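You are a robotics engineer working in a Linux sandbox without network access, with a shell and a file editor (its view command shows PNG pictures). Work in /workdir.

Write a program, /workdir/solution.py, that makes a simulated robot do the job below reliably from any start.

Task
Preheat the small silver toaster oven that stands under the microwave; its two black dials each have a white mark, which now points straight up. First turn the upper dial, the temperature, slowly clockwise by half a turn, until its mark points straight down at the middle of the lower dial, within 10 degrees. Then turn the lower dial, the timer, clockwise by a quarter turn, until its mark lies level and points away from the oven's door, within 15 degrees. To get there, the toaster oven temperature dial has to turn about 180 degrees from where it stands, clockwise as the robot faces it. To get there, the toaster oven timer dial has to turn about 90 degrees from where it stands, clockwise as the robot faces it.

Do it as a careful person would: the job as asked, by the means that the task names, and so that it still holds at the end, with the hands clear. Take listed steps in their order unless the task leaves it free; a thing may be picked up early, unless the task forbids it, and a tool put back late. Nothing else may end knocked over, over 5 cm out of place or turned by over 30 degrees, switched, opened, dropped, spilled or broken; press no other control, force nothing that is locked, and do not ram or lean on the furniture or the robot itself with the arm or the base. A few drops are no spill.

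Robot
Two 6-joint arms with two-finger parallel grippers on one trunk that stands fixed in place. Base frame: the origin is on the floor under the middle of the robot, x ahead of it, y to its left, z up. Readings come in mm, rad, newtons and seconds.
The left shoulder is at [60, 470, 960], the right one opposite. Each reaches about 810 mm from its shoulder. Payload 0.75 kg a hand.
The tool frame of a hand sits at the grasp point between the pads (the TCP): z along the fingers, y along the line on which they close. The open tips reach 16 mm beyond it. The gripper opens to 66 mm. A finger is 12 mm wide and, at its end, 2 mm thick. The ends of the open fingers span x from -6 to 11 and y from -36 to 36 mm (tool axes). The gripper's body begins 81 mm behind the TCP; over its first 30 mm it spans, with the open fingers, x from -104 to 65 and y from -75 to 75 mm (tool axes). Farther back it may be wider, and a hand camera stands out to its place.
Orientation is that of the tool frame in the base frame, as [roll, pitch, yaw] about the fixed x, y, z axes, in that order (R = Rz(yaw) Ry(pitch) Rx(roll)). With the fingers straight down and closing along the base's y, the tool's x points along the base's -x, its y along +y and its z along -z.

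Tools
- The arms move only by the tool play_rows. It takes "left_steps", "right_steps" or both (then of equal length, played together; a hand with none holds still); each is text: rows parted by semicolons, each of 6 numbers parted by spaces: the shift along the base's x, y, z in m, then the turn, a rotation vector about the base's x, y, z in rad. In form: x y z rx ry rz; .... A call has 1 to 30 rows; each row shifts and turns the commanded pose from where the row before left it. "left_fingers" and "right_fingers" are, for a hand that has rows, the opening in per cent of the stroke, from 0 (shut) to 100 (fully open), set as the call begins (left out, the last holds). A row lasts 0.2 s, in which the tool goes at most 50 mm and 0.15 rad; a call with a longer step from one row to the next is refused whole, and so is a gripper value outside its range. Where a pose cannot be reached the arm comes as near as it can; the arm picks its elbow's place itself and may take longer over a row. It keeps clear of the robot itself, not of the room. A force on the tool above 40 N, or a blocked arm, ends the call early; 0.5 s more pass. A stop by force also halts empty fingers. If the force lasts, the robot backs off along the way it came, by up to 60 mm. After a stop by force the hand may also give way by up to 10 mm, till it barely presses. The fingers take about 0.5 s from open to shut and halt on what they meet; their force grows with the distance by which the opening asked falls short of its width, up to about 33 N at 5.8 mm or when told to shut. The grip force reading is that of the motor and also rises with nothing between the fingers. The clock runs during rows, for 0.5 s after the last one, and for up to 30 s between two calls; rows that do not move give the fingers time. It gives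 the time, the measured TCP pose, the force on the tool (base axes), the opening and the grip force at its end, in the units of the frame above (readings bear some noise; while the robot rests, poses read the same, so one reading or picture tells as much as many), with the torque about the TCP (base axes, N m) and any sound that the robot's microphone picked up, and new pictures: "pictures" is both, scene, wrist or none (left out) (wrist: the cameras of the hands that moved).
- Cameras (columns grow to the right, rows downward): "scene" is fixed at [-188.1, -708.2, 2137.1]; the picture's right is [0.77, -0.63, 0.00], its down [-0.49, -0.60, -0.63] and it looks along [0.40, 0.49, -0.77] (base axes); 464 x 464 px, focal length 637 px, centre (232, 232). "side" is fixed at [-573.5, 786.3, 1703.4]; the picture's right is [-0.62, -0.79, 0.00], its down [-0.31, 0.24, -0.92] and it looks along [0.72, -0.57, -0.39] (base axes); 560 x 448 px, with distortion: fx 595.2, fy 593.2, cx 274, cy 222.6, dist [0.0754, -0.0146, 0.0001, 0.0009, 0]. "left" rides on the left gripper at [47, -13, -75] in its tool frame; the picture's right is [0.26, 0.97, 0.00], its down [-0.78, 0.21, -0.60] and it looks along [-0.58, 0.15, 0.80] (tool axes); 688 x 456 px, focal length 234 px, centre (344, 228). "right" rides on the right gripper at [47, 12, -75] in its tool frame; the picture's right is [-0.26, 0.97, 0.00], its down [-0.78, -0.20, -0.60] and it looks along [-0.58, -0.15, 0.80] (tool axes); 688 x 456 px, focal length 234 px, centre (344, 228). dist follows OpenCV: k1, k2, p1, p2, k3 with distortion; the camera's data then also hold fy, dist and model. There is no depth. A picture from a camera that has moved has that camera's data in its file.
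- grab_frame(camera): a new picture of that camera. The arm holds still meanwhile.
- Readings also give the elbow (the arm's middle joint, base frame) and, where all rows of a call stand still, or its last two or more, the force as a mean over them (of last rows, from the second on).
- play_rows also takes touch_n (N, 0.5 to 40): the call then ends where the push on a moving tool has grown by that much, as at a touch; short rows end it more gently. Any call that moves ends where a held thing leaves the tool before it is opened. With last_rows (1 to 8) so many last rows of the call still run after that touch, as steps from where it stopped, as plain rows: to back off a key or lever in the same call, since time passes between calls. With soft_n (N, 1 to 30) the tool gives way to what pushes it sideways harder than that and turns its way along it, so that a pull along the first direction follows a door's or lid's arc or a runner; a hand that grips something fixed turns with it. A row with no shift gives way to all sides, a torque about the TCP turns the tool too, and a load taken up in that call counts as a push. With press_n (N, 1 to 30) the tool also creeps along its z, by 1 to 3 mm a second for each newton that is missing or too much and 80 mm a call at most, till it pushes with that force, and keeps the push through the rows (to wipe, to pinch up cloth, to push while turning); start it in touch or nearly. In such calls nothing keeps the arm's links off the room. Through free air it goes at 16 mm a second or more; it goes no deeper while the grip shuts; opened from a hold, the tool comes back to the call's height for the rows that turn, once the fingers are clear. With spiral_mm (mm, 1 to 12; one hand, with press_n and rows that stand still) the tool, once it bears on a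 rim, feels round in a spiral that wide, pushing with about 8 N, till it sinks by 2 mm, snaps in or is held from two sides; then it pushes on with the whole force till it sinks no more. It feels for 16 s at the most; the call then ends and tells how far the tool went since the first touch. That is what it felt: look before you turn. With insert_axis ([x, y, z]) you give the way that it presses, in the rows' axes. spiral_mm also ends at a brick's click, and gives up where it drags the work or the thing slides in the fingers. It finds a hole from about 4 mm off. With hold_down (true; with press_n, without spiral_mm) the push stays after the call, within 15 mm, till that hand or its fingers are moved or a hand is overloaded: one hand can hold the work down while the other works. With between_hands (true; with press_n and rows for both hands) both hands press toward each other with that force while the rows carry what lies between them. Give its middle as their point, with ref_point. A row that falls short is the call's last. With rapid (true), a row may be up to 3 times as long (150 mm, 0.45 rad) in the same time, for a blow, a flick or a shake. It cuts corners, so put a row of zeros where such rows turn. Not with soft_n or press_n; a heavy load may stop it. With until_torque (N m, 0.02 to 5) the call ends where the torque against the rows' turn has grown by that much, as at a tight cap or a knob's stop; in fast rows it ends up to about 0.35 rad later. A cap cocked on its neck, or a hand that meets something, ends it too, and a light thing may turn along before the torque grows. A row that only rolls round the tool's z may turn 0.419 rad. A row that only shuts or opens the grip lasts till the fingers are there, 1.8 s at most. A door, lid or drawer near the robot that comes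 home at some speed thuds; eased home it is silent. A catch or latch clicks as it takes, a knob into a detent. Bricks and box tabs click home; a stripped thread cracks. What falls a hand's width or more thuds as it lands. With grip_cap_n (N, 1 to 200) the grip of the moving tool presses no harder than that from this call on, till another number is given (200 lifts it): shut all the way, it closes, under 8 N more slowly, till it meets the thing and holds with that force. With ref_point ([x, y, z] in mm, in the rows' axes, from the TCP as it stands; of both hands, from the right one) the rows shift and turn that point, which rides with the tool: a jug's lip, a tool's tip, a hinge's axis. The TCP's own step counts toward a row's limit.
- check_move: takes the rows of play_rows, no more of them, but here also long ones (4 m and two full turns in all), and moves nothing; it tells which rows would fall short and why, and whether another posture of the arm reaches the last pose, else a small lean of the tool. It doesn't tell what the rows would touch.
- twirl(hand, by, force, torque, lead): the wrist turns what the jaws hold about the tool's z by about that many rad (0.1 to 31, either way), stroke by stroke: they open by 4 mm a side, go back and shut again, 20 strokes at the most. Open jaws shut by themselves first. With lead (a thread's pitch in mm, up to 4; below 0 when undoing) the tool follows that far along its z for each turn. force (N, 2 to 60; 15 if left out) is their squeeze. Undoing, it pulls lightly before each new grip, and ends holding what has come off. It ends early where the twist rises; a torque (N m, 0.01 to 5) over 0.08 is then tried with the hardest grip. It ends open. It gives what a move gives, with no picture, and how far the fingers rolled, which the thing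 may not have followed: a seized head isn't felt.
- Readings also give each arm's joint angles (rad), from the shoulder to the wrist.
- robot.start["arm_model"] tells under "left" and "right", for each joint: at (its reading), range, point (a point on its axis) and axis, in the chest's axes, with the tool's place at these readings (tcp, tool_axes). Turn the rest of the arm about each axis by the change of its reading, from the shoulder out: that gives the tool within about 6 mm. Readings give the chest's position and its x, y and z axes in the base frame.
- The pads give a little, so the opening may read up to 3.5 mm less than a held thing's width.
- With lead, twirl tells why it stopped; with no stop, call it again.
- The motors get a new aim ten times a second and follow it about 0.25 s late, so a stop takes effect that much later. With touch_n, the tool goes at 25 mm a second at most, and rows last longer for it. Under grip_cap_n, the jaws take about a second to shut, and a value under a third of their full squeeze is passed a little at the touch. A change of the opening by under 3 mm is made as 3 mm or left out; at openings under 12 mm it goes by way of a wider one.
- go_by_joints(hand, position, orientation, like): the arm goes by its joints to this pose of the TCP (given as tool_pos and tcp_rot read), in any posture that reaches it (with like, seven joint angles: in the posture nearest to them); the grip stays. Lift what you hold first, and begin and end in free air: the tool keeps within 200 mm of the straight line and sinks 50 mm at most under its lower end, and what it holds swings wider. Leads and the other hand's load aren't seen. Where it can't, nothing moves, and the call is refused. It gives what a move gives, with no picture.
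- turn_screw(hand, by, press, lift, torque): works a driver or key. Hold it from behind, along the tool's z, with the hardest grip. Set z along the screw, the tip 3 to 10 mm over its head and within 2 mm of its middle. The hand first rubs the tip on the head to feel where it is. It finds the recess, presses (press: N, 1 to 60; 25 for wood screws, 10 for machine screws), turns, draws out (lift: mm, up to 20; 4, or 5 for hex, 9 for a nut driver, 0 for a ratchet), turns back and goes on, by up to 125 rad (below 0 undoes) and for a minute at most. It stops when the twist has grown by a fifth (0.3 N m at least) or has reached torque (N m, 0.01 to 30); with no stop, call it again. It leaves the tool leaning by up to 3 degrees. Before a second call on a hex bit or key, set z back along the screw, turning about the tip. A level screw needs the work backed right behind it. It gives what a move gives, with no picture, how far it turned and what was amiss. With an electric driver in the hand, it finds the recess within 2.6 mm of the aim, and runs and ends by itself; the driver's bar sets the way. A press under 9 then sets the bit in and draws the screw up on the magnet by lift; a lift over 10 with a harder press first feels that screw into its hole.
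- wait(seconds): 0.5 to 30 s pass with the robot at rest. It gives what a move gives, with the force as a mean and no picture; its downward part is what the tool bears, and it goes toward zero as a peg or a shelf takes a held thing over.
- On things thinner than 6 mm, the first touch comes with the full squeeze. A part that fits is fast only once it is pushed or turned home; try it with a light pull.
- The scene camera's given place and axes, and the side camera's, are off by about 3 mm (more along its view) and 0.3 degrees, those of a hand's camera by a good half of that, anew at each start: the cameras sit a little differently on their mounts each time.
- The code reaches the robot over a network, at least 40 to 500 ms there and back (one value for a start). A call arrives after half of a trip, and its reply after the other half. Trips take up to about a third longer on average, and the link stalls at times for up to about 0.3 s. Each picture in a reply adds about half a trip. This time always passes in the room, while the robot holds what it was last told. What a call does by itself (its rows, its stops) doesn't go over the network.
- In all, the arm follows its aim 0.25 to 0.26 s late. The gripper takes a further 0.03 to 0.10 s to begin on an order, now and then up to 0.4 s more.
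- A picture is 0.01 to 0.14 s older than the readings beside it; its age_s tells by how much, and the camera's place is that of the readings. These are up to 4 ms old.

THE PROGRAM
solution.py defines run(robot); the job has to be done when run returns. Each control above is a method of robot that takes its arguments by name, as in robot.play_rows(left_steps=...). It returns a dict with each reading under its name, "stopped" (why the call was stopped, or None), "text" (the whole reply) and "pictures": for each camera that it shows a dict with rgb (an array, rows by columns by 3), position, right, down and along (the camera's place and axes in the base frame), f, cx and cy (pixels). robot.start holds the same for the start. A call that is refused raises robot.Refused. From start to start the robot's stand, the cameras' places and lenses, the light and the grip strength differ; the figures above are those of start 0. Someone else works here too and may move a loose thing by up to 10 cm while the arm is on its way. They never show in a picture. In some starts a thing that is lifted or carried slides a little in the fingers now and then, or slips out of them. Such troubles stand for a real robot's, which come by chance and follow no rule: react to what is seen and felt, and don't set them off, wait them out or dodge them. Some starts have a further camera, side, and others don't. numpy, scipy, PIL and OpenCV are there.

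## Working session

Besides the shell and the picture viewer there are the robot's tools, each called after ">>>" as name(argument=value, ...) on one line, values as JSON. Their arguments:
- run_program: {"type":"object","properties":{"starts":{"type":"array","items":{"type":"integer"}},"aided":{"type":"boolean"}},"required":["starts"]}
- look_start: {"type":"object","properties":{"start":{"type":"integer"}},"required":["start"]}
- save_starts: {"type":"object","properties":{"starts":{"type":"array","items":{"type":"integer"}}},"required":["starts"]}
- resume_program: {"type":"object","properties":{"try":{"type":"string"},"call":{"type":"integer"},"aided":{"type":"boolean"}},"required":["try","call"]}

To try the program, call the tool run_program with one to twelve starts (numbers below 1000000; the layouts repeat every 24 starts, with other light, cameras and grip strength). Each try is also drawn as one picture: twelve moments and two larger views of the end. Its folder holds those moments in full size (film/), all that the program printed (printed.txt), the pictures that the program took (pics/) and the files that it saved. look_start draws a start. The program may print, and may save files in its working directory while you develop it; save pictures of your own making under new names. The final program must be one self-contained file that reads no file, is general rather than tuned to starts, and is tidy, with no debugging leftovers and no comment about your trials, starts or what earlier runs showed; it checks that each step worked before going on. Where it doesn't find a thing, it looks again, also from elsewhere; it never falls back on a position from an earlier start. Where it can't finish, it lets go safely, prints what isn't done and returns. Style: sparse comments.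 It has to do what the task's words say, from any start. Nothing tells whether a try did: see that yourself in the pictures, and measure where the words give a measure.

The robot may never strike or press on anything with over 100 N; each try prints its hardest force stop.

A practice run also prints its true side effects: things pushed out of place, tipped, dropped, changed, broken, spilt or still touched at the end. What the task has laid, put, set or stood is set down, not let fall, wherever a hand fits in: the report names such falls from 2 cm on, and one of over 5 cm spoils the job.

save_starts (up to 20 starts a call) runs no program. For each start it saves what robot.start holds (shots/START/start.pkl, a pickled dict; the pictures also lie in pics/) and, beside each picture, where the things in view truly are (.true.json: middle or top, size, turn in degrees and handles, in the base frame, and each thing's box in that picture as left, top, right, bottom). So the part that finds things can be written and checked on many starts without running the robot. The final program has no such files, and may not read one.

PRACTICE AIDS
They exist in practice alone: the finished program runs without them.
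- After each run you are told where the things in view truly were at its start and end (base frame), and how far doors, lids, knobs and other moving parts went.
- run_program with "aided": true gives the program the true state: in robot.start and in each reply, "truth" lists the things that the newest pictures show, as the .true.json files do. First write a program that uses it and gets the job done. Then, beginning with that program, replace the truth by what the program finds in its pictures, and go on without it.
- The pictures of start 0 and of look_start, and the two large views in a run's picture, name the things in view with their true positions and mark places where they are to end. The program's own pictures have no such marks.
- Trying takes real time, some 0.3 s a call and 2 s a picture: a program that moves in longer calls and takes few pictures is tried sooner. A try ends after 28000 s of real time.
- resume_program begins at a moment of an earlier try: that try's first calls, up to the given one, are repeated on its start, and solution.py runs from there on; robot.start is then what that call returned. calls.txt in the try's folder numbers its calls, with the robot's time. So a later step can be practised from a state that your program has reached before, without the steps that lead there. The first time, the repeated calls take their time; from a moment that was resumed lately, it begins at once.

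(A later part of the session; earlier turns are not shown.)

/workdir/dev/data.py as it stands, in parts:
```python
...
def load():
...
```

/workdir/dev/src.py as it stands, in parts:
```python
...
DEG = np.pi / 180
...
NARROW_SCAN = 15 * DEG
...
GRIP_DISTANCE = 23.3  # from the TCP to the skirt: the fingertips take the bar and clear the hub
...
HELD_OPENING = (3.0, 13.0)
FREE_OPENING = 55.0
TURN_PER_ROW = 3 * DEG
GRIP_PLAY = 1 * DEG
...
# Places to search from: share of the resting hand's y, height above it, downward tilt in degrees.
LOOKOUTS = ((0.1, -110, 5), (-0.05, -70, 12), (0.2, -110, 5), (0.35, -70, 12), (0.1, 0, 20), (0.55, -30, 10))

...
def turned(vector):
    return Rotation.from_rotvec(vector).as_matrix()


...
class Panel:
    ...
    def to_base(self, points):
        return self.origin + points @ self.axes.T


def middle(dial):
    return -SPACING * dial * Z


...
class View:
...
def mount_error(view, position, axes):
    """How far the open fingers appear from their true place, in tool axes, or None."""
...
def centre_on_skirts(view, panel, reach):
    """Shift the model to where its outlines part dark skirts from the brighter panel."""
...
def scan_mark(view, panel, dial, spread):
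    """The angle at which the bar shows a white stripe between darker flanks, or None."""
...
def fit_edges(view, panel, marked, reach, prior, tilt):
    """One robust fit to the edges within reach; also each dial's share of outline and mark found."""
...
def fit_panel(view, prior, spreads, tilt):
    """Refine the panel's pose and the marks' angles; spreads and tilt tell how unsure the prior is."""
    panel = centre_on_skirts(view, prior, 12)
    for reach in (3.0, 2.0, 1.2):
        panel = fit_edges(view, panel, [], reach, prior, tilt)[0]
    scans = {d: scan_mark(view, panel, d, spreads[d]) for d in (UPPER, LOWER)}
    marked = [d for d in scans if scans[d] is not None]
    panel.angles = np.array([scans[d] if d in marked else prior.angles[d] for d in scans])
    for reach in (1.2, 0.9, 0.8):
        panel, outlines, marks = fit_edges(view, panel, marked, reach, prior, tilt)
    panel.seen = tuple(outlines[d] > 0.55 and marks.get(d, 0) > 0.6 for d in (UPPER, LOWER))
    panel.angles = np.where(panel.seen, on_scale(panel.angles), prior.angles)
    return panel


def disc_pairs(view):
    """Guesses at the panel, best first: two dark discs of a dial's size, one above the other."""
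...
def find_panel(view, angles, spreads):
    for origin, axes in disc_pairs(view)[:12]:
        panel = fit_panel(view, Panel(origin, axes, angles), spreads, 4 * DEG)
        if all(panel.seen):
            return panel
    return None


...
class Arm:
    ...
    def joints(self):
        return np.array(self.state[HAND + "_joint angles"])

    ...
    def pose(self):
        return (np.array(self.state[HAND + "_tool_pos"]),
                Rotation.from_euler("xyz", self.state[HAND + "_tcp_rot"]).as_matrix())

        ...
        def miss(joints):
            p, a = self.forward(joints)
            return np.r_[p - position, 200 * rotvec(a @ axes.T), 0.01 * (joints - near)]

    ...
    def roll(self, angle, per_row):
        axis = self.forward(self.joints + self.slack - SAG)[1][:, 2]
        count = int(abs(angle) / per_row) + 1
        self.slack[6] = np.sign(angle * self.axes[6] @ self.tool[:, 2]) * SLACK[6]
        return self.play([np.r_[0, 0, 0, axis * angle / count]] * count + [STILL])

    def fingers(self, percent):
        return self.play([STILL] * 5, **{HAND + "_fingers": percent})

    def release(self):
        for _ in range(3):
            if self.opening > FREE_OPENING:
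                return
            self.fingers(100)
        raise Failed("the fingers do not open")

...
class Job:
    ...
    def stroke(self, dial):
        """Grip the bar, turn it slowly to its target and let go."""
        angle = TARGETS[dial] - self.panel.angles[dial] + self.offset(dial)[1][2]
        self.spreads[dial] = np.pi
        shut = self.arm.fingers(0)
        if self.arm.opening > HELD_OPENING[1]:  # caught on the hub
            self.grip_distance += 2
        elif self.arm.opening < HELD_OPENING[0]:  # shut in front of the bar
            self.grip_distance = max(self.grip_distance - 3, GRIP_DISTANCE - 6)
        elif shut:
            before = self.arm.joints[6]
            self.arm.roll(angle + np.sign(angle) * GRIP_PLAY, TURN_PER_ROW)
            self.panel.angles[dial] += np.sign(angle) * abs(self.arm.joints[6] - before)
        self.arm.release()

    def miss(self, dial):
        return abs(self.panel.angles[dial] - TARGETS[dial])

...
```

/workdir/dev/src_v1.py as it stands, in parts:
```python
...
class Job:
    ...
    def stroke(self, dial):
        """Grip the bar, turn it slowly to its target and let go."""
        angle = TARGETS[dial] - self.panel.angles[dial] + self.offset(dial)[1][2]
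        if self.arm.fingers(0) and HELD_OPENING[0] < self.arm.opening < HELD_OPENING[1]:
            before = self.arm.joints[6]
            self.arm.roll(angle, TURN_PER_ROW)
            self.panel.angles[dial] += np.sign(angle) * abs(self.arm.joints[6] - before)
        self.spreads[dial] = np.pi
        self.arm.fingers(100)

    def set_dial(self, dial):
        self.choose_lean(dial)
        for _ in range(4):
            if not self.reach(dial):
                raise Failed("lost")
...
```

>>> run_program(starts=[31,22,9,17,39,42,58,49], aided=true)

```text
start 31: the program ran to its end; ended at 75 s after 32 calls; force stops 0; side effects: none; picture: runs/009_start31/film.png
truly, at the start (base frame, mm): toaster oven temperature dial middle [573.0, -6.0, 1127.0], turned to 0.0 degrees (shut 0.0, open 270.0); toaster oven timer dial middle [573.0, -6.0, 1013.0], turned to 0.0 degrees (shut 0.0, open 270.0); copier ink door middle [376.0, 561.0, 1009.0], turned to 0.0 degrees (shut 0.0, open 105.0); copier scan key middle [380.0, 655.0, 1102.0], slid to -0.0 (shut 0.0, open 2.0); ink cartridge middle [445.0, 560.0, 1003.0], turned -90.0 degrees; copier copy key middle [380.0, 700.0, 1102.0], slid to -0.0 (shut 0.0, open 2.0); toaster oven door middle [587.0, 229.0, 1069.0], turned to -0.0 degrees (shut 0.0, open 88.0); copier paper drawer middle [517.0, 740.0, 933.0], slid to 0.0 (shut 0.0, open 280.0); copier middle [568.0, 740.0, 1019.0], turned -90.0 degrees; copier lid middle [584.0, 786.0, 1164.0], turned to -0.0 degrees (shut 0.0, open 43.0)
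truly, at the end (base frame, mm): toaster oven temperature dial middle [573.0, -6.0, 1127.0], turned to 179.8 degrees (shut 0.0, open 270.0); toaster oven timer dial middle [573.0, -6.0, 1013.0], turned to 89.2 degrees (shut 0.0, open 270.0); toaster oven door middle [587.0, 229.0, 1069.0], turned to -0.0 degrees (shut 0.0, open 88.0); freezer door middle [407.0, 230.0, 710.0], turned to 0.0 degrees (shut 0.0, open 105.0); microwave stop button middle [540.0, 14.0, 1401.0], slid to -0.0 (shut 0.0, open 2.0); microwave start button middle [540.0, -30.0, 1401.0], slid to -0.0 (shut 0.0, open 2.0)
truly, parts that move: toaster oven temperature dial turns from 0 (shut) to 270 (open) degrees: 0 at the start, 0 to 179.8 on the way, 179.8 at the end; toaster oven timer dial turns from 0 (shut) to 270 (open) degrees: 0 at the start, 0 to 89.9 on the way, 89.2 at the end; copier ink door turns from 0 (shut) to 105 (open) degrees: 0 at the start, 0 to 0 on the way, 0 at the end; copier scan key slides from 0 (shut) to 2 (open) mm: -0 at the start, -0 to -0 on the way, -0 at the end; copier copy key slides from 0 (shut) to 2 (open) mm: -0 at the start, -0 to -0 on the way, -0 at the end; toaster oven door turns from 0 (shut) to 88 (open) degrees: -0 at the start, -0 to -0 on the way, -0 at the end; copier paper drawer slides from 0 (shut) to 280 (open) mm: 0 at the start, 0 to 0 on the way, 0 at the end; copier lid turns from 0 (shut) to 43 (open) degrees: -0 at the start, -0 to -0 on the way, -0 at the end
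The temperature dial stands at 179 degrees.
The timer dial stands at 89 degrees.
calls 32 fmax 28 stops 0 failed looks 0 grips 2

start 22: the program ran to its end; ended at 75 s after 32 calls; force stops 0; side effects: none; picture: runs/009_start22/film.png
truly, at the start (base frame, mm): toaster oven temperature dial middle [573.0, -6.0, 1127.0], turned to 0.0 degrees (shut 0.0, open 270.0); toaster oven timer dial middle [573.0, -6.0, 1013.0], turned to 0.0 degrees (shut 0.0, open 270.0); copier ink door middle [376.0, 561.0, 1009.0], turned to 0.0 degrees (shut 0.0, open 105.0); copier stop key middle [369.0, 655.0, 1070.0], slid to -0.0 (shut 0.0, open 2.0); ink cartridge middle [445.0, 560.0, 1003.0], turned -90.0 degrees; copier copy key middle [380.0, 700.0, 1102.0], slid to -0.0 (shut 0.0, open 2.0); toaster oven door middle [587.0, 229.0, 1069.0], turned to -0.0 degrees (shut 0.0, open 88.0); copier paper drawer middle [517.0, 740.0, 933.0], slid to 0.0 (shut 0.0, open 280.0); copier middle [568.0, 740.0, 1019.0], turned -90.0 degrees; copier lid middle [584.0, 786.0, 1164.0], turned to -0.0 degrees (shut 0.0, open 43.0); paper stack middle [560.0, 740.0, 929.0], turned -90.0 degrees
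truly, at the end (base frame, mm): toaster oven temperature dial middle [573.0, -6.0, 1127.0], turned to 181.4 degrees (shut 0.0, open 270.0); toaster oven timer dial middle [573.0, -6.0, 1013.0], turned to 89.9 degrees (shut 0.0, open 270.0); toaster oven door middle [587.0, 229.0, 1069.0], turned to -0.0 degrees (shut 0.0, open 88.0); freezer door middle [407.0, 230.0, 710.0], turned to 0.0 degrees (shut 0.0, open 105.0); microwave start button middle [540.0, -30.0, 1401.0], slid to -0.0 (shut 0.0, open 2.0); microwave stop button middle [540.0, 14.0, 1401.0], slid to -0.0 (shut 0.0, open 2.0)
truly, parts that move: toaster oven temperature dial turns from 0 (shut) to 270 (open) degrees: 0 at the start, 0 to 181.4 on the way, 181.4 at the end; toaster oven timer dial turns from 0 (shut) to 270 (open) degrees: 0 at the start, 0 to 90.6 on the way, 89.9 at the end; copier ink door turns from 0 (shut) to 105 (open) degrees: 0 at the start, 0 to 0 on the way, 0 at the end; copier stop key slides from 0 (shut) to 2 (open) mm: -0 at the start, -0 to -0 on the way, -0 at the end; copier copy key slides from 0 (shut) to 2 (open) mm: -0 at the start, -0 to -0 on the way, -0 at the end; toaster oven door turns from 0 (shut) to 88 (open) degrees: -0 at the start, -0 to -0 on the way, -0 at the end; copier paper drawer slides from 0 (shut) to 280 (open) mm: 0 at the start, 0 to 0 on the way, 0 at the end; copier lid turns from 0 (shut) to 43 (open) degrees: -0 at the start, -0 to -0 on the way, -0 at the end
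The temperature dial stands at 180 degrees.
The timer dial stands at 89 degrees.
calls 32 fmax 29 stops 0 failed looks 0 grips 2

start 9: the program ran to its end; ended at 74 s after 34 calls; force stops 0; side effects: none; picture: runs/009_start9/film.png
truly, at the start (base frame, mm): toaster oven temperature dial middle [473.0, 44.0, 1127.0], turned to 0.0 degrees (shut 0.0, open 270.0); toaster oven timer dial middle [473.0, 44.0, 1013.0], turned to 0.0 degrees (shut 0.0, open 270.0); copier ink door middle [276.0, 611.0, 1009.0], turned to 0.0 degrees (shut 0.0, open 105.0); ink cartridge middle [345.0, 610.0, 1003.0], turned -90.0 degrees; copier scan key middle [280.0, 705.0, 1102.0], slid to -0.0 (shut 0.0, open 2.0); copier stop key middle [269.0, 705.0, 1070.0], slid to -0.0 (shut 0.0, open 2.0); toaster oven door middle [487.0, 279.0, 1069.0], turned to -0.0 degrees (shut 0.0, open 88.0); copier clean key middle [269.0, 750.0, 1070.0], slid to -0.0 (shut 0.0, open 2.0); copier middle [468.0, 790.0, 1019.0], turned -90.0 degrees; copier paper drawer middle [417.0, 790.0, 933.0], slid to 0.0 (shut 0.0, open 280.0); copier lid middle [484.0, 836.0, 1164.0], turned to -0.0 degrees (shut 0.0, open 43.0); microwave door middle [456.0, 291.0, 1506.0], turned to 0.0 degrees (shut 0.0, open 100.0); microwave turntable middle [626.0, 283.0, 1398.0], turned to 0.0 degrees (shut 0.0, open 90.0)
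truly, at the end (base frame, mm): toaster oven temperature dial middle [473.0, 44.0, 1127.0], turned to 179.4 degrees (shut 0.0, open 270.0); toaster oven timer dial middle [473.0, 44.0, 1013.0], turned to 89.3 degrees (shut 0.0, open 270.0); toaster oven door middle [487.0, 279.0, 1069.0], turned to -0.0 degrees (shut 0.0, open 88.0); freezer door middle [307.0, 280.0, 710.0], turned to 0.0 degrees (shut 0.0, open 105.0); microwave stop button middle [440.0, 64.0, 1401.0], slid to -0.0 (shut 0.0, open 2.0); microwave start button middle [440.0, 20.0, 1401.0], slid to -0.0 (shut 0.0, open 2.0)
truly, parts that move: toaster oven temperature dial turns from 0 (shut) to 270 (open) degrees: 0 at the start, 0 to 179.4 on the way, 179.4 at the end; toaster oven timer dial turns from 0 (shut) to 270 (open) degrees: 0 at the start, 0 to 90 on the way, 89.3 at the end; copier ink door turns from 0 (shut) to 105 (open) degrees: 0 at the start, 0 to 0 on the way, 0 at the end; copier scan key slides from 0 (shut) to 2 (open) mm: -0 at the start, -0 to -0 on the way, -0 at the end; copier stop key slides from 0 (shut) to 2 (open) mm: -0 at the start, -0 to -0 on the way, -0 at the end; toaster oven door turns from 0 (shut) to 88 (open) degrees: -0 at the start, -0 to -0 on the way, -0 at the end; copier clean key slides from 0 (shut) to 2 (open) mm: -0 at the start, -0 to -0 on the way, -0 at the end; copier paper drawer slides from 0 (shut) to 280 (open) mm: 0 at the start, 0 to 0 on the way, 0 at the end
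The temperature dial stands at 178 degrees.
The timer dial stands at 88 degrees.
calls 34 fmax 21 stops 0 failed looks 0 grips 2

start 17: the program ran to its end; ended at 85 s after 36 calls; force stops 0; side effects: none; picture: runs/009_start17/film.png
truly, at the start (base frame, mm): toaster oven temperature dial middle [523.0, 44.0, 1127.0], turned to 0.0 degrees (shut 0.0, open 270.0); toaster oven timer dial middle [523.0, 44.0, 1013.0], turned to 0.0 degrees (shut 0.0, open 270.0); copier ink door middle [326.0, 611.0, 1009.0], turned to 0.0 degrees (shut 0.0, open 105.0); copier scan key middle [330.0, 705.0, 1102.0], slid to -0.0 (shut 0.0, open 2.0); copier stop key middle [319.0, 705.0, 1070.0], slid to -0.0 (shut 0.0, open 2.0); copier copy key middle [330.0, 750.0, 1102.0], slid to -0.0 (shut 0.0, open 2.0); copier clean key middle [319.0, 750.0, 1070.0], slid to -0.0 (shut 0.0, open 2.0); toaster oven door middle [537.0, 279.0, 1069.0], turned to -0.0 degrees (shut 0.0, open 88.0); copier paper drawer middle [467.0, 790.0, 933.0], slid to 0.0 (shut 0.0, open 280.0); copier middle [518.0, 790.0, 1019.0], turned -90.0 degrees; copier lid middle [534.0, 836.0, 1164.0], turned to -0.0 degrees (shut 0.0, open 43.0); microwave door middle [506.0, 291.0, 1506.0], turned to 0.0 degrees (shut 0.0, open 100.0)
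truly, at the end (base frame, mm): toaster oven temperature dial middle [523.0, 44.0, 1127.0], turned to 182.5 degrees (shut 0.0, open 270.0); toaster oven timer dial middle [523.0, 44.0, 1013.0], turned to 90.3 degrees (shut 0.0, open 270.0); toaster oven door middle [537.0, 279.0, 1069.0], turned to -0.0 degrees (shut 0.0, open 88.0); freezer door middle [357.0, 280.0, 710.0], turned to 0.0 degrees (shut 0.0, open 105.0); microwave start button middle [490.0, 20.0, 1401.0], slid to -0.0 (shut 0.0, open 2.0); microwave stop button middle [490.0, 64.0, 1401.0], slid to -0.0 (shut 0.0, open 2.0)
truly, parts that move: toaster oven temperature dial turns from 0 (shut) to 270 (open) degrees: 0 at the start, 0 to 182.5 on the way, 182.5 at the end; toaster oven timer dial turns from 0 (shut) to 270 (open) degrees: 0 at the start, 0 to 91 on the way, 90.3 at the end; copier ink door turns from 0 (shut) to 105 (open) degrees: 0 at the start, 0 to 0 on the way, 0 at the end; copier scan key slides from 0 (shut) to 2 (open) mm: -0 at the start, -0 to -0 on the way, -0 at the end; copier stop key slides from 0 (shut) to 2 (open) mm: -0 at the start, -0 to -0 on the way, -0 at the end; copier copy key slides from 0 (shut) to 2 (open) mm: -0 at the start, -0 to -0 on the way, -0 at the end; copier clean key slides from 0 (shut) to 2 (open) mm: -0 at the start, -0 to -0 on the way, -0 at the end; toaster oven door turns from 0 (shut) to 88 (open) degrees: -0 at the start, -0 to -0 on the way, -0 at the end
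The temperature dial stands at 181 degrees.
The timer dial stands at 90 degrees.
calls 36 fmax 21 stops 0 failed looks 0 grips 2

start 39: the program ran to its end; ended at 78 s after 30 calls; force stops 0; side effects: none; picture: runs/009_start39/film.png
truly, at the start (base frame, mm): toaster oven temperature dial middle [473.0, 44.0, 1127.0], turned to 0.0 degrees (shut 0.0, open 270.0); toaster oven timer dial middle [473.0, 44.0, 1013.0], turned to 0.0 degrees (shut 0.0, open 270.0); copier ink door middle [276.0, 611.0, 1009.0], turned to 0.0 degrees (shut 0.0, open 105.0); ink cartridge middle [345.0, 610.0, 1003.0], turned -90.0 degrees; copier scan key middle [280.0, 705.0, 1102.0], slid to -0.0 (shut 0.0, open 2.0); copier stop key middle [269.0, 705.0, 1070.0], slid to -0.0 (shut 0.0, open 2.0); toaster oven door middle [487.0, 279.0, 1069.0], turned to -0.0 degrees (shut 0.0, open 88.0); copier clean key middle [269.0, 750.0, 1070.0], slid to -0.0 (shut 0.0, open 2.0); copier middle [468.0, 790.0, 1019.0], turned -90.0 degrees; copier lid middle [484.0, 836.0, 1164.0], turned to -0.0 degrees (shut 0.0, open 43.0); microwave door middle [456.0, 291.0, 1506.0], turned to 0.0 degrees (shut 0.0, open 100.0); microwave turntable middle [626.0, 283.0, 1398.0], turned to 0.0 degrees (shut 0.0, open 90.0)
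truly, at the end (base frame, mm): toaster oven temperature dial middle [473.0, 44.0, 1127.0], turned to 179.5 degrees (shut 0.0, open 270.0); toaster oven timer dial middle [473.0, 44.0, 1013.0], turned to 89.9 degrees (shut 0.0, open 270.0); toaster oven door middle [487.0, 279.0, 1069.0], turned to -0.0 degrees (shut 0.0, open 88.0); freezer door middle [307.0, 280.0, 710.0], turned to 0.0 degrees (shut 0.0, open 105.0); microwave stop button middle [440.0, 64.0, 1401.0], slid to -0.0 (shut 0.0, open 2.0); microwave start button middle [440.0, 20.0, 1401.0], slid to -0.0 (shut 0.0, open 2.0)
truly, parts that move: toaster oven temperature dial turns from 0 (shut) to 270 (open) degrees: 0 at the start, 0 to 179.5 on the way, 179.5 at the end; toaster oven timer dial turns from 0 (shut) to 270 (open) degrees: 0 at the start, 0 to 90.6 on the way, 89.9 at the end; copier ink door turns from 0 (shut) to 105 (open) degrees: 0 at the start, 0 to 0 on the way, 0 at the end; copier scan key slides from 0 (shut) to 2 (open) mm: -0 at the start, -0 to -0 on the way, -0 at the end; copier stop key slides from 0 (shut) to 2 (open) mm: -0 at the start, -0 to -0 on the way, -0 at the end; toaster oven door turns from 0 (shut) to 88 (open) degrees: -0 at the start, -0 to -0 on the way, -0 at the end; copier clean key slides from 0 (shut) to 2 (open) mm: -0 at the start, -0 to -0 on the way, -0 at the end; copier lid turns from 0 (shut) to 43 (open) degrees: -0 at the start, -0 to -0 on the way, -0 at the end
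The temperature dial stands at 178 degrees.
The timer dial stands at 90 degrees.
calls 30 fmax 18 stops 0 failed looks 0 grips 2

start 42: the program ran to its end; ended at 88 s after 42 calls; force stops 0; side effects: none; picture: runs/009_start42/film.png
truly, at the start (base frame, mm): toaster oven temperature dial middle [573.0, -6.0, 1127.0], turned to 0.0 degrees (shut 0.0, open 270.0); toaster oven timer dial middle [573.0, -6.0, 1013.0], turned to 0.0 degrees (shut 0.0, open 270.0); copier ink door middle [376.0, 561.0, 1009.0], turned to 0.0 degrees (shut 0.0, open 105.0); ink cartridge middle [445.0, 560.0, 1003.0], turned -90.0 degrees; copier clean key middle [369.0, 700.0, 1070.0], slid to -0.0 (shut 0.0, open 2.0); toaster oven door middle [587.0, 229.0, 1069.0], turned to -0.0 degrees (shut 0.0, open 88.0); copier paper drawer middle [517.0, 740.0, 933.0], slid to 0.0 (shut 0.0, open 280.0); copier middle [568.0, 740.0, 1019.0], turned -90.0 degrees; copier lid middle [584.0, 786.0, 1164.0], turned to -0.0 degrees (shut 0.0, open 43.0); paper stack middle [560.0, 740.0, 929.0], turned -90.0 degrees
truly, at the end (base frame, mm): toaster oven temperature dial middle [573.0, -6.0, 1127.0], turned to 179.7 degrees (shut 0.0, open 270.0); toaster oven timer dial middle [573.0, -6.0, 1013.0], turned to 90.0 degrees (shut 0.0, open 270.0); toaster oven door middle [587.0, 229.0, 1069.0], turned to -0.0 degrees (shut 0.0, open 88.0); freezer door middle [407.0, 230.0, 710.0], turned to 0.0 degrees (shut 0.0, open 105.0); microwave stop button middle [540.0, 14.0, 1401.0], slid to -0.0 (shut 0.0, open 2.0); microwave start button middle [540.0, -30.0, 1401.0], slid to -0.0 (shut 0.0, open 2.0)
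truly, parts that move: toaster oven temperature dial turns from 0 (shut) to 270 (open) degrees: 0 at the start, 0 to 179.7 on the way, 179.7 at the end; toaster oven timer dial turns from 0 (shut) to 270 (open) degrees: 0 at the start, 0 to 90.7 on the way, 90 at the end; copier ink door turns from 0 (shut) to 105 (open) degrees: 0 at the start, 0 to 0 on the way, 0 at the end; copier clean key slides from 0 (shut) to 2 (open) mm: -0 at the start, -0 to -0 on the way, -0 at the end; toaster oven door turns from 0 (shut) to 88 (open) degrees: -0 at the start, -0 to -0 on the way, -0 at the end; copier paper drawer slides from 0 (shut) to 280 (open) mm: 0 at the start, 0 to 0 on the way, 0 at the end; copier lid turns from 0 (shut) to 43 (open) degrees: -0 at the start, -0 to -0 on the way, -0 at the end; freezer door turns from 0 (shut) to 105 (open) degrees: 0 at the start, 0 to 0 on the way, 0 at the end
The temperature dial stands at 178 degrees.
The timer dial stands at 90 degrees.
calls 42 fmax 31 stops 0 failed looks 0 grips 2

start 58: the program ran to its end; ended at 86 s after 38 calls; force stops 0; side effects: none; picture: runs/009_start58/film.png
truly, at the start (base frame, mm): toaster oven temperature dial middle [573.0, -6.0, 1127.0], turned to 0.0 degrees (shut 0.0, open 270.0); toaster oven timer dial middle [573.0, -6.0, 1013.0], turned to 0.0 degrees (shut 0.0, open 270.0); copier ink door middle [376.0, 561.0, 1009.0], turned to 0.0 degrees (shut 0.0, open 105.0); copier scan key middle [380.0, 655.0, 1102.0], slid to -0.0 (shut 0.0, open 2.0); ink cartridge middle [445.0, 560.0, 1003.0], turned -90.0 degrees; copier copy key middle [380.0, 700.0, 1102.0], slid to -0.0 (shut 0.0, open 2.0); copier clean key middle [369.0, 700.0, 1070.0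], slid to -0.0 (shut 0.0, open 2.0); toaster oven door middle [587.0, 229.0, 1069.0], turned to -0.0 degrees (shut 0.0, open 88.0); copier paper drawer middle [517.0, 740.0, 933.0], slid to 0.0 (shut 0.0, open 280.0); copier middle [568.0, 740.0, 1019.0], turned -90.0 degrees; copier lid middle [584.0, 786.0, 1164.0], turned to -0.0 degrees (shut 0.0, open 43.0)
truly, at the end (base frame, mm): toaster oven temperature dial middle [573.0, -6.0, 1127.0], turned to 181.9 degrees (shut 0.0, open 270.0); toaster oven timer dial middle [573.0, -6.0, 1013.0], turned to 89.5 degrees (shut 0.0, open 270.0); toaster oven door middle [587.0, 229.0, 1069.0], turned to -0.0 degrees (shut 0.0, open 88.0); freezer door middle [407.0, 230.0, 710.0], turned to 0.0 degrees (shut 0.0, open 105.0); microwave stop button middle [540.0, 14.0, 1401.0], slid to -0.0 (shut 0.0, open 2.0); microwave start button middle [540.0, -30.0, 1401.0], slid to -0.0 (shut 0.0, open 2.0)
truly, parts that move: toaster oven temperature dial turns from 0 (shut) to 270 (open) degrees: 0 at the start, 0 to 181.9 on the way, 181.9 at the end; toaster oven timer dial turns from 0 (shut) to 270 (open) degrees: 0 at the start, 0 to 90.3 on the way, 89.5 at the end; copier ink door turns from 0 (shut) to 105 (open) degrees: 0 at the start, 0 to 0 on the way, 0 at the end; copier scan key slides from 0 (shut) to 2 (open) mm: -0 at the start, -0 to -0 on the way, -0 at the end; copier copy key slides from 0 (shut) to 2 (open) mm: -0 at the start, -0 to -0 on the way, -0 at the end; copier clean key slides from 0 (shut) to 2 (open) mm: -0 at the start, -0 to -0 on the way, -0 at the end; toaster oven door turns from 0 (shut) to 88 (open) degrees: -0 at the start, -0 to -0 on the way, -0 at the end; copier paper drawer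 slides from 0 (shut) to 280 (open) mm: 0 at the start, 0 to 0 on the way, 0 at the end
The temperature dial stands at 181 degrees.
The timer dial stands at 89 degrees.
calls 38 fmax 32 stops 0 failed looks 0 grips 2

start 49: the program ran to its end; ended at 74 s after 30 calls; force stops 0; side effects: none; picture: runs/009_start49/film.png
truly, at the start (base frame, mm): toaster oven temperature dial middle [573.0, -6.0, 1127.0], turned to 0.0 degrees (shut 0.0, open 270.0); toaster oven timer dial middle [573.0, -6.0, 1013.0], turned to 0.0 degrees (shut 0.0, open 270.0); copier ink door middle [376.0, 561.0, 1009.0], turned to 0.0 degrees (shut 0.0, open 105.0); copier scan key middle [380.0, 655.0, 1102.0], slid to -0.0 (shut 0.0, open 2.0); ink cartridge middle [445.0, 560.0, 1003.0], turned -90.0 degrees; toaster oven door middle [587.0, 229.0, 1069.0], turned to -0.0 degrees (shut 0.0, open 88.0); copier paper drawer middle [517.0, 740.0, 933.0], slid to 0.0 (shut 0.0, open 280.0); copier middle [568.0, 740.0, 1019.0], turned -90.0 degrees; copier lid middle [584.0, 786.0, 1164.0], turned to -0.0 degrees (shut 0.0, open 43.0)
truly, at the end (base frame, mm): toaster oven temperature dial middle [573.0, -6.0, 1127.0], turned to 181.5 degrees (shut 0.0, open 270.0); toaster oven timer dial middle [573.0, -6.0, 1013.0], turned to 89.0 degrees (shut 0.0, open 270.0); toaster oven door middle [587.0, 229.0, 1069.0], turned to -0.0 degrees (shut 0.0, open 88.0); freezer door middle [407.0, 230.0, 710.0], turned to 0.0 degrees (shut 0.0, open 105.0); microwave stop button middle [540.0, 14.0, 1401.0], slid to -0.0 (shut 0.0, open 2.0)
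truly, parts that move: toaster oven temperature dial turns from 0 (shut) to 270 (open) degrees: 0 at the start, 0 to 181.5 on the way, 181.5 at the end; toaster oven timer dial turns from 0 (shut) to 270 (open) degrees: 0 at the start, 0 to 89.7 on the way, 89 at the end; copier ink door turns from 0 (shut) to 105 (open) degrees: 0 at the start, 0 to 0 on the way, 0 at the end; copier scan key slides from 0 (shut) to 2 (open) mm: -0 at the start, -0 to -0 on the way, -0 at the end; toaster oven door turns from 0 (shut) to 88 (open) degrees: -0 at the start, -0 to -0 on the way, -0 at the end; copier paper drawer slides from 0 (shut) to 280 (open) mm: 0 at the start, 0 to 0 on the way, 0 at the end; copier lid turns from 0 (shut) to 43 (open) degrees: -0 at the start, -0 to -0 on the way, -0 at the end; microwave stop button slides from 0 (shut) to 2 (open) mm: -0 at the start, -0 to -0 on the way, -0 at the end
The temperature dial stands at 181 degrees.
The timer dial stands at 89 degrees.
calls 30 fmax 33 stops 0 failed looks 0 grips 2
```

```bash
cd /workdir && python3 - <<'EOF'
s=open('dev/src.py').read()
def rep(a,b):
    global s
    assert s.count(a)==1,(a,s.count(a))
    s=s.replace(a,b)
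rep('''        for _ in range(3):
            if self.opening > FREE_OPENING:
                return
            self.fingers(100)
''','''        for _ in range(3):
            if self.fingers(100) and self.opening > FREE_OPENING:
                return
''')
a=s.index('        shut = self.arm.fingers(0)'); b=s.index('    def miss(self, dial)')
s=s[:a]+'''        if self.arm.fingers(0) and HELD_OPENING[0] < self.arm.opening < HELD_OPENING[1]:
            before = self.arm.joints[6]
            self.arm.roll(angle + np.sign(angle) * GRIP_PLAY, TURN_PER_ROW)
            self.panel.angles[dial] += np.sign(angle) * abs(self.arm.joints[6] - before)
        if self.arm.opening > HELD_OPENING[1]:  # caught on the hub
            self.grip_distance += 2
        elif self.arm.opening < HELD_OPENING[0]:  # shut in front of the bar, or slipped off it
            self.grip_distance = max(self.grip_distance - 3, GRIP_DISTANCE - 6)
        self.arm.release()

'''+s[b:]
rep("centre_on_skirts(view, prior, 12)","centre_on_skirts(view, prior, 27)")
open('dev/src.py','w').write(s)
EOF
cat > dev/t12.py <<'EOF'
import pickle, numpy as np, sys, time, glob, os
os.environ['OMP_NUM_THREADS']='1'
sys.path.insert(0,'dev')
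from src import *
from multiprocessing import Pool
cv2.setNumThreads(1)
np.set_printoptions(suppress=True, linewidth=200, precision=1)
def degrade(rgb, rng, level):
    im=np.asarray(rgb,np.float32)
    if level:
        im=cv2.GaussianBlur(im,(0,0),rng.uniform(0.3,0.9))*np.exp(rng.uniform(-0.5,0.35))*rng.uniform(0.9,1.1,3)
        im=im+rng.normal(size=im.shape)*rng.uniform(0,5)
    return np.clip(im,0,255).astype(np.uint8)
def work(arg):
    run,level=arg
    rng=np.random.default_rng(abs(hash(run))%1000)
    start,log,looks=pickle.load(open(f'{run}/log.pkl','rb'))
    class R: pass
    r=R(); r.start=start; arm=Arm(r)
    mount=mount_error(View(start['pictures']['left']),*arm.pose) if run>='runs/009' else np.zeros(3)
    out=[]
    for k,(n,dial,prior,spreads,ok,res) in enumerate(looks):
        if not ok or (k>14): continue
        o=log[n-1][2]; arm.state=log[n-2][2]
        pic=dict(o['pictures']['left']); pic['rgb']=degrade(pic['rgb'],rng,level)
        v=View(pic); v.position=v.position-arm.pose[1]@mount
        ref=Panel(*res)
        dist=-((arm.pose[0]-ref.origin)@ref.axes)[0]
        far=dist>70
        P=Panel(ref.origin+rng.uniform(-1,1,3)*([10,24,24] if far else [4,8,8]),turned(rng.normal(size=3)*(1.0 if far else 0.4)*DEG)@ref.axes,prior[2]+rng.normal(size=2)*3*DEG)
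        f=fit_panel(v,P,spreads,1.5*DEG)
        e=(f.to_base(middle(dial))-ref.to_base(middle(dial)))@ref.axes
        out.append((run,k,dial,far,f.seen[dial],e,(f.angles-ref.angles)/DEG))
    # first search picture
    n=[i for i,(nm,kw,o) in enumerate(log) if nm=='grab_frame'][0]
    pic=dict(log[n][2]['pictures']['left']); pic['rgb']=degrade(pic['rgb'],rng,level)
    f=find_panel(View(pic),np.zeros(2),[NARROW_SCAN]*2)
    return out,(run,None if f is None else f.origin-looks[0][2][0])
if __name__=='__main__':
  runs=sorted(sum([glob.glob(a) for a in sys.argv[1:]],[]))
  for level in (0,1):
    with Pool(min(8,os.cpu_count())) as p: RR=p.map(work,[(r,level) for r in runs])
    out=sum([r[0] for r in RR],[])
    print('level',level,'search fails',[r[1][0] for r in RR if r[1][1] is None],'max err',np.max([np.abs(r[1][1]) for r in RR if r[1][1] is not None],0))
    for far in (True,False):
        sel=[o for o in out if o[3]==far]; good=[o for o in sel if o[4]]
        E=np.array([o[5] for o in good]); A=np.array([o[6][o[2]] for o in good]); B=np.array([o[6][1-o[2]] for o in good])
        print(' far',far,'n',len(sel),'unseen',[(o[0][5:],o[1]) for o in sel if not o[4]],'pos rms',E.std(0),'max',np.abs(E).max(0),'ang rms %.1f max %.1f other max %.1f'%(A.std(),np.abs(A).max(),np.abs(B).max()))
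EOF
nproc; time python3 dev/t12.py 'runs/006_*' 'runs/008_*' 'runs/009_*'
```

```text
2
level 0 search fails ['runs/008_start21'] max err [4.4 3.2 3.6]
 far True n 103 unseen [] pos rms [0.5 0.2 0.3] max [3.6 1.  1.6] ang rms 1.0 max 2.8 other max 7.5
 far False n 177 unseen [] pos rms [0.3 0.2 0.3] max [0.9 0.8 1. ] ang rms 0.4 max 1.9 other max 7.0
level 1 search fails ['runs/008_start21'] max err [4.3 3.2 3.6]
 far True n 103 unseen [('008_start16', 3)] pos rms [0.4 0.2 0.3] max [1.  1.4 1. ] ang rms 1.0 max 3.1 other max 6.5
 far False n 177 unseen [] pos rms [0.4 0.2 0.3] max [1.2 0.9 1.1] ang rms 0.5 max 2.0 other max 10.0
real	2m13.914s
user	4m0.566s
sys	0m15.408s
```

```bash
cd /workdir && grep -v true runs/008_start21/trace.txt | sed 's/T=\[[^]]*\]//' | cut -c1-160 | head -6; python3 - <<'EOF'
import pickle, numpy as np, cv2, sys
sys.path.insert(0,'dev')
from src import *
start,log,looks=pickle.load(open('runs/008_start21/log.pkl','rb'))
G=[o['pictures']['left'] for n,k,o in log if n=='grab_frame'][:2]
for pic in G:
    v=View(pic)
    for o,a in disc_pairs(v)[:4]:
        p=fit_panel(v,Panel(o,a,np.zeros(2)),[NARROW_SCAN]*2,4*DEG)
        print(o.round(0),p.origin.round(0),p.seen,[scan_mark(v,p,d,NARROW_SCAN) for d in (0,1)],fit_edges(v,p,[0,1],0.8,p,4*DEG)[1:])
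    print()
m=np.hstack([cv2.resize(np.asarray(p['rgb'])[0:300,230:480],None,fx=2.5,fy=2.5,interpolation=cv2.INTER_CUBIC) for p in G])
cv2.imwrite('pics/s21.png',m[...,::-1])
EOF
```

```text
  [1] t=4.5 rows=19 p=[285.0, 235.6, 1127.7] F=[2.6 0.4 4.9] |6|  op=66.0 g=0.1 el=134  
  [2] t=8.4 rows=16 p=[280.0, 46.0, 1048.8] F=[-0.2 15.1  0.6] |15|  op=66.0 g=0.0 el=99  
  [4] t=14.2 rows=9 p=[280.6, -24.6, 1086.4] F=[-0.6 19.6 -2.5] |20|  op=66.0 g=0.1 el=72  
  [6] t=19.7 rows=15 p=[467.2, -26.9, 1152.6] F=[-10.8  23.7  -3.7] |26|  op=66.0 g=0.1 el=52  
      look 0 ok=True seen=[1, 0] angles=[ 1.6 -3.4] off=[11.6  5.4 70.6] [ 0.6 -0.3  3.5] lean=0 jump=[  0.1   4.7 -13.9]
  [8] t=22.6 rows=9 p=[509.5, -22.2, 1135.9] F=[ 12.9 -24.1  -1.1] |27|  op=66.0 g=0.0 el=59  
[ 571.  -45. 1160.] [ 563.  -48. 1158.] (np.False_, np.True_) [None, np.float64(-0.12921390932934995)] ([np.float64(0.36196319018404916), np.float64(1.0)], {0: np.float64(0.2727272727272727), 1: np.float64(0.8636363636363636)})
[ 577.  -46. 1162.] [ 563.  -48. 1158.] (np.False_, np.True_) [None, np.float64(-0.13032291730709278)] ([np.float64(0.3312883435582823), np.float64(1.0)], {0: np.float64(0.2727272727272727), 1: np.float64(0.8636363636363636)})
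[ 583.  -44. 1164.] [ 572.  -45. 1159.] (np.False_, np.True_) [None, np.float64(-0.09122897817333309)] ([np.float64(0.3588957055214725), np.float64(0.9911764705882352)], {0: np.float64(0.36363636363636365), 1: np.float64(0.7272727272727273)})
[ 784.  430. 1179.] [ 765.  435. 1173.] (np.False_, np.False_) [None, None] ([np.float64(0.4639498432601881), np.float64(0.5517241379310346)], {0: np.float64(0.2727272727272727), 1: np.float64(0.36363636363636365)})

[ 554.  -28. 1161.] [ 559.  -27. 1161.] (np.True_, np.True_) [np.float64(-0.05202765767983797), np.float64(-0.0425799867632895)] ([np.float64(1.0), np.float64(1.0)], {0: np.float64(1.0), 1: np.float64(1.0)})
[ 557.  -28. 1160.] [ 559.  -27. 1161.] (np.True_, np.True_) [np.float64(-0.052059998485876946), np.float64(-0.042622829611939916)] ([np.float64(1.0), np.float64(1.0)], {0: np.float64(1.0), 1: np.float64(1.0)})
[ 560.  -26. 1164.] [ 559.  -27. 1161.] (np.True_, np.True_) [np.float64(-0.052414078133416364), np.float64(-0.04324942087754552)] ([np.float64(1.0), np.float64(1.0)], {0: np.float64(1.0), 1: np.float64(1.0)})
[ 552.  -28. 1160.] [ 559.  -27. 1161.] (np.True_, np.True_) [np.float64(-0.05203064080279929), np.float64(-0.042604871612010486)] ([np.float64(1.0), np.float64(1.0)], {0: np.float64(1.0), 1: np.float64(1.0)})
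```

View /workdir/pics/s21.png

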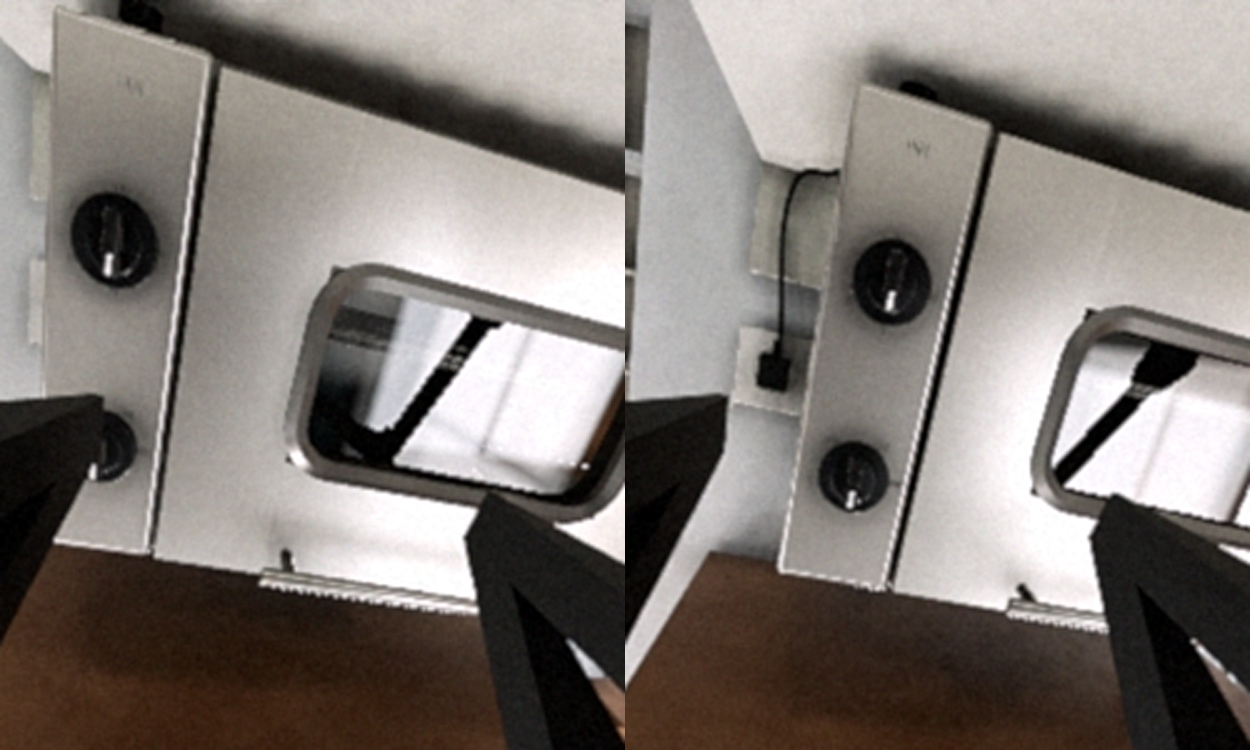

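```bash
cd /workdir && sed -i 's/^LOOKOUTS = ((0.1, -110, 5), (-0.05, -70, 12), (0.2, -110, 5),/LOOKOUTS = ((0.05, -110, 5), (-0.05, -70, 12), (0.2, -110, 2),/' dev/src.py && grep -n "^LOOKOUTS" dev/src.py && python3 - <<'EOF'
import pickle
plan={40:'blank_search',41:'deep',43:'shallow',44:'cut',45:'lost',46:'blind',47:'over',48:'blank_near'}
table={tuple(pickle.load(open(f'shots/{k}/start.pkl','rb'))['left_wrist_force']):v for k,v in plan.items()}
assert len(table)==len(plan)
open('dev/faults.py','w').write(f'''

_hooked = run
def run(robot):
    fault = {table!r}.get(tuple(robot.start["left_wrist_force"]))
    print("fault", fault)
    count = dict(pics=0, grips=0, since=0)
    keep = Arm.view, Arm.roll, Arm.fingers, Job.__init__
    def view(self):
        v = keep[0](self)
        count["pics"] += 1
        count["since"] += 1
        blank = (fault == "blind" or fault == "blank_search" and count["pics"] <= 2
                 or fault == "lost" and count["grips"] in (1, 2) and count["since"] <= 3
                 or fault == "blank_near" and count["pics"] in (4, 5))
        if blank:
            return View(dict(v.picture, rgb=np.full_like(v.picture["rgb"], 90)))
        return v
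    def fingers(self, percent):
        if percent == 0:
            count["grips"] += 1
            count["since"] = 0
        return keep[2](self, percent)
    def roll(self, angle, per_row):
        if per_row == TURN_PER_ROW and fault == "cut" and count["grips"] in (1, 2, 4):
            keep[1](self, angle * 0.4, per_row)
            self.slack = np.zeros(7)
            return False
        if per_row == TURN_PER_ROW and fault == "over" and count["grips"] in (1, 3):
            angle += 14 * DEG
        return keep[1](self, angle, per_row)
    def init(self, robot):
        keep[3](self, robot)
        self.grip_distance += dict(deep=-5.3, shallow=9).get(fault, 0)
    Arm.view, Arm.roll, Arm.fingers, Job.__init__ = view, roll, fingers, init
    _hooked(robot)
    Arm.view, Arm.roll, Arm.fingers, Job.__init__ = keep
''')
EOF
cat dev/src.py dev/hook.py dev/faults.py > solution.py; python3 -c "import solution"
```

```text
48:LOOKOUTS = ((0.05, -110, 5), (-0.05, -70, 12), (0.2, -110, 2), (0.35, -70, 12), (0.1, 0, 20), (0.55, -30, 10))
```

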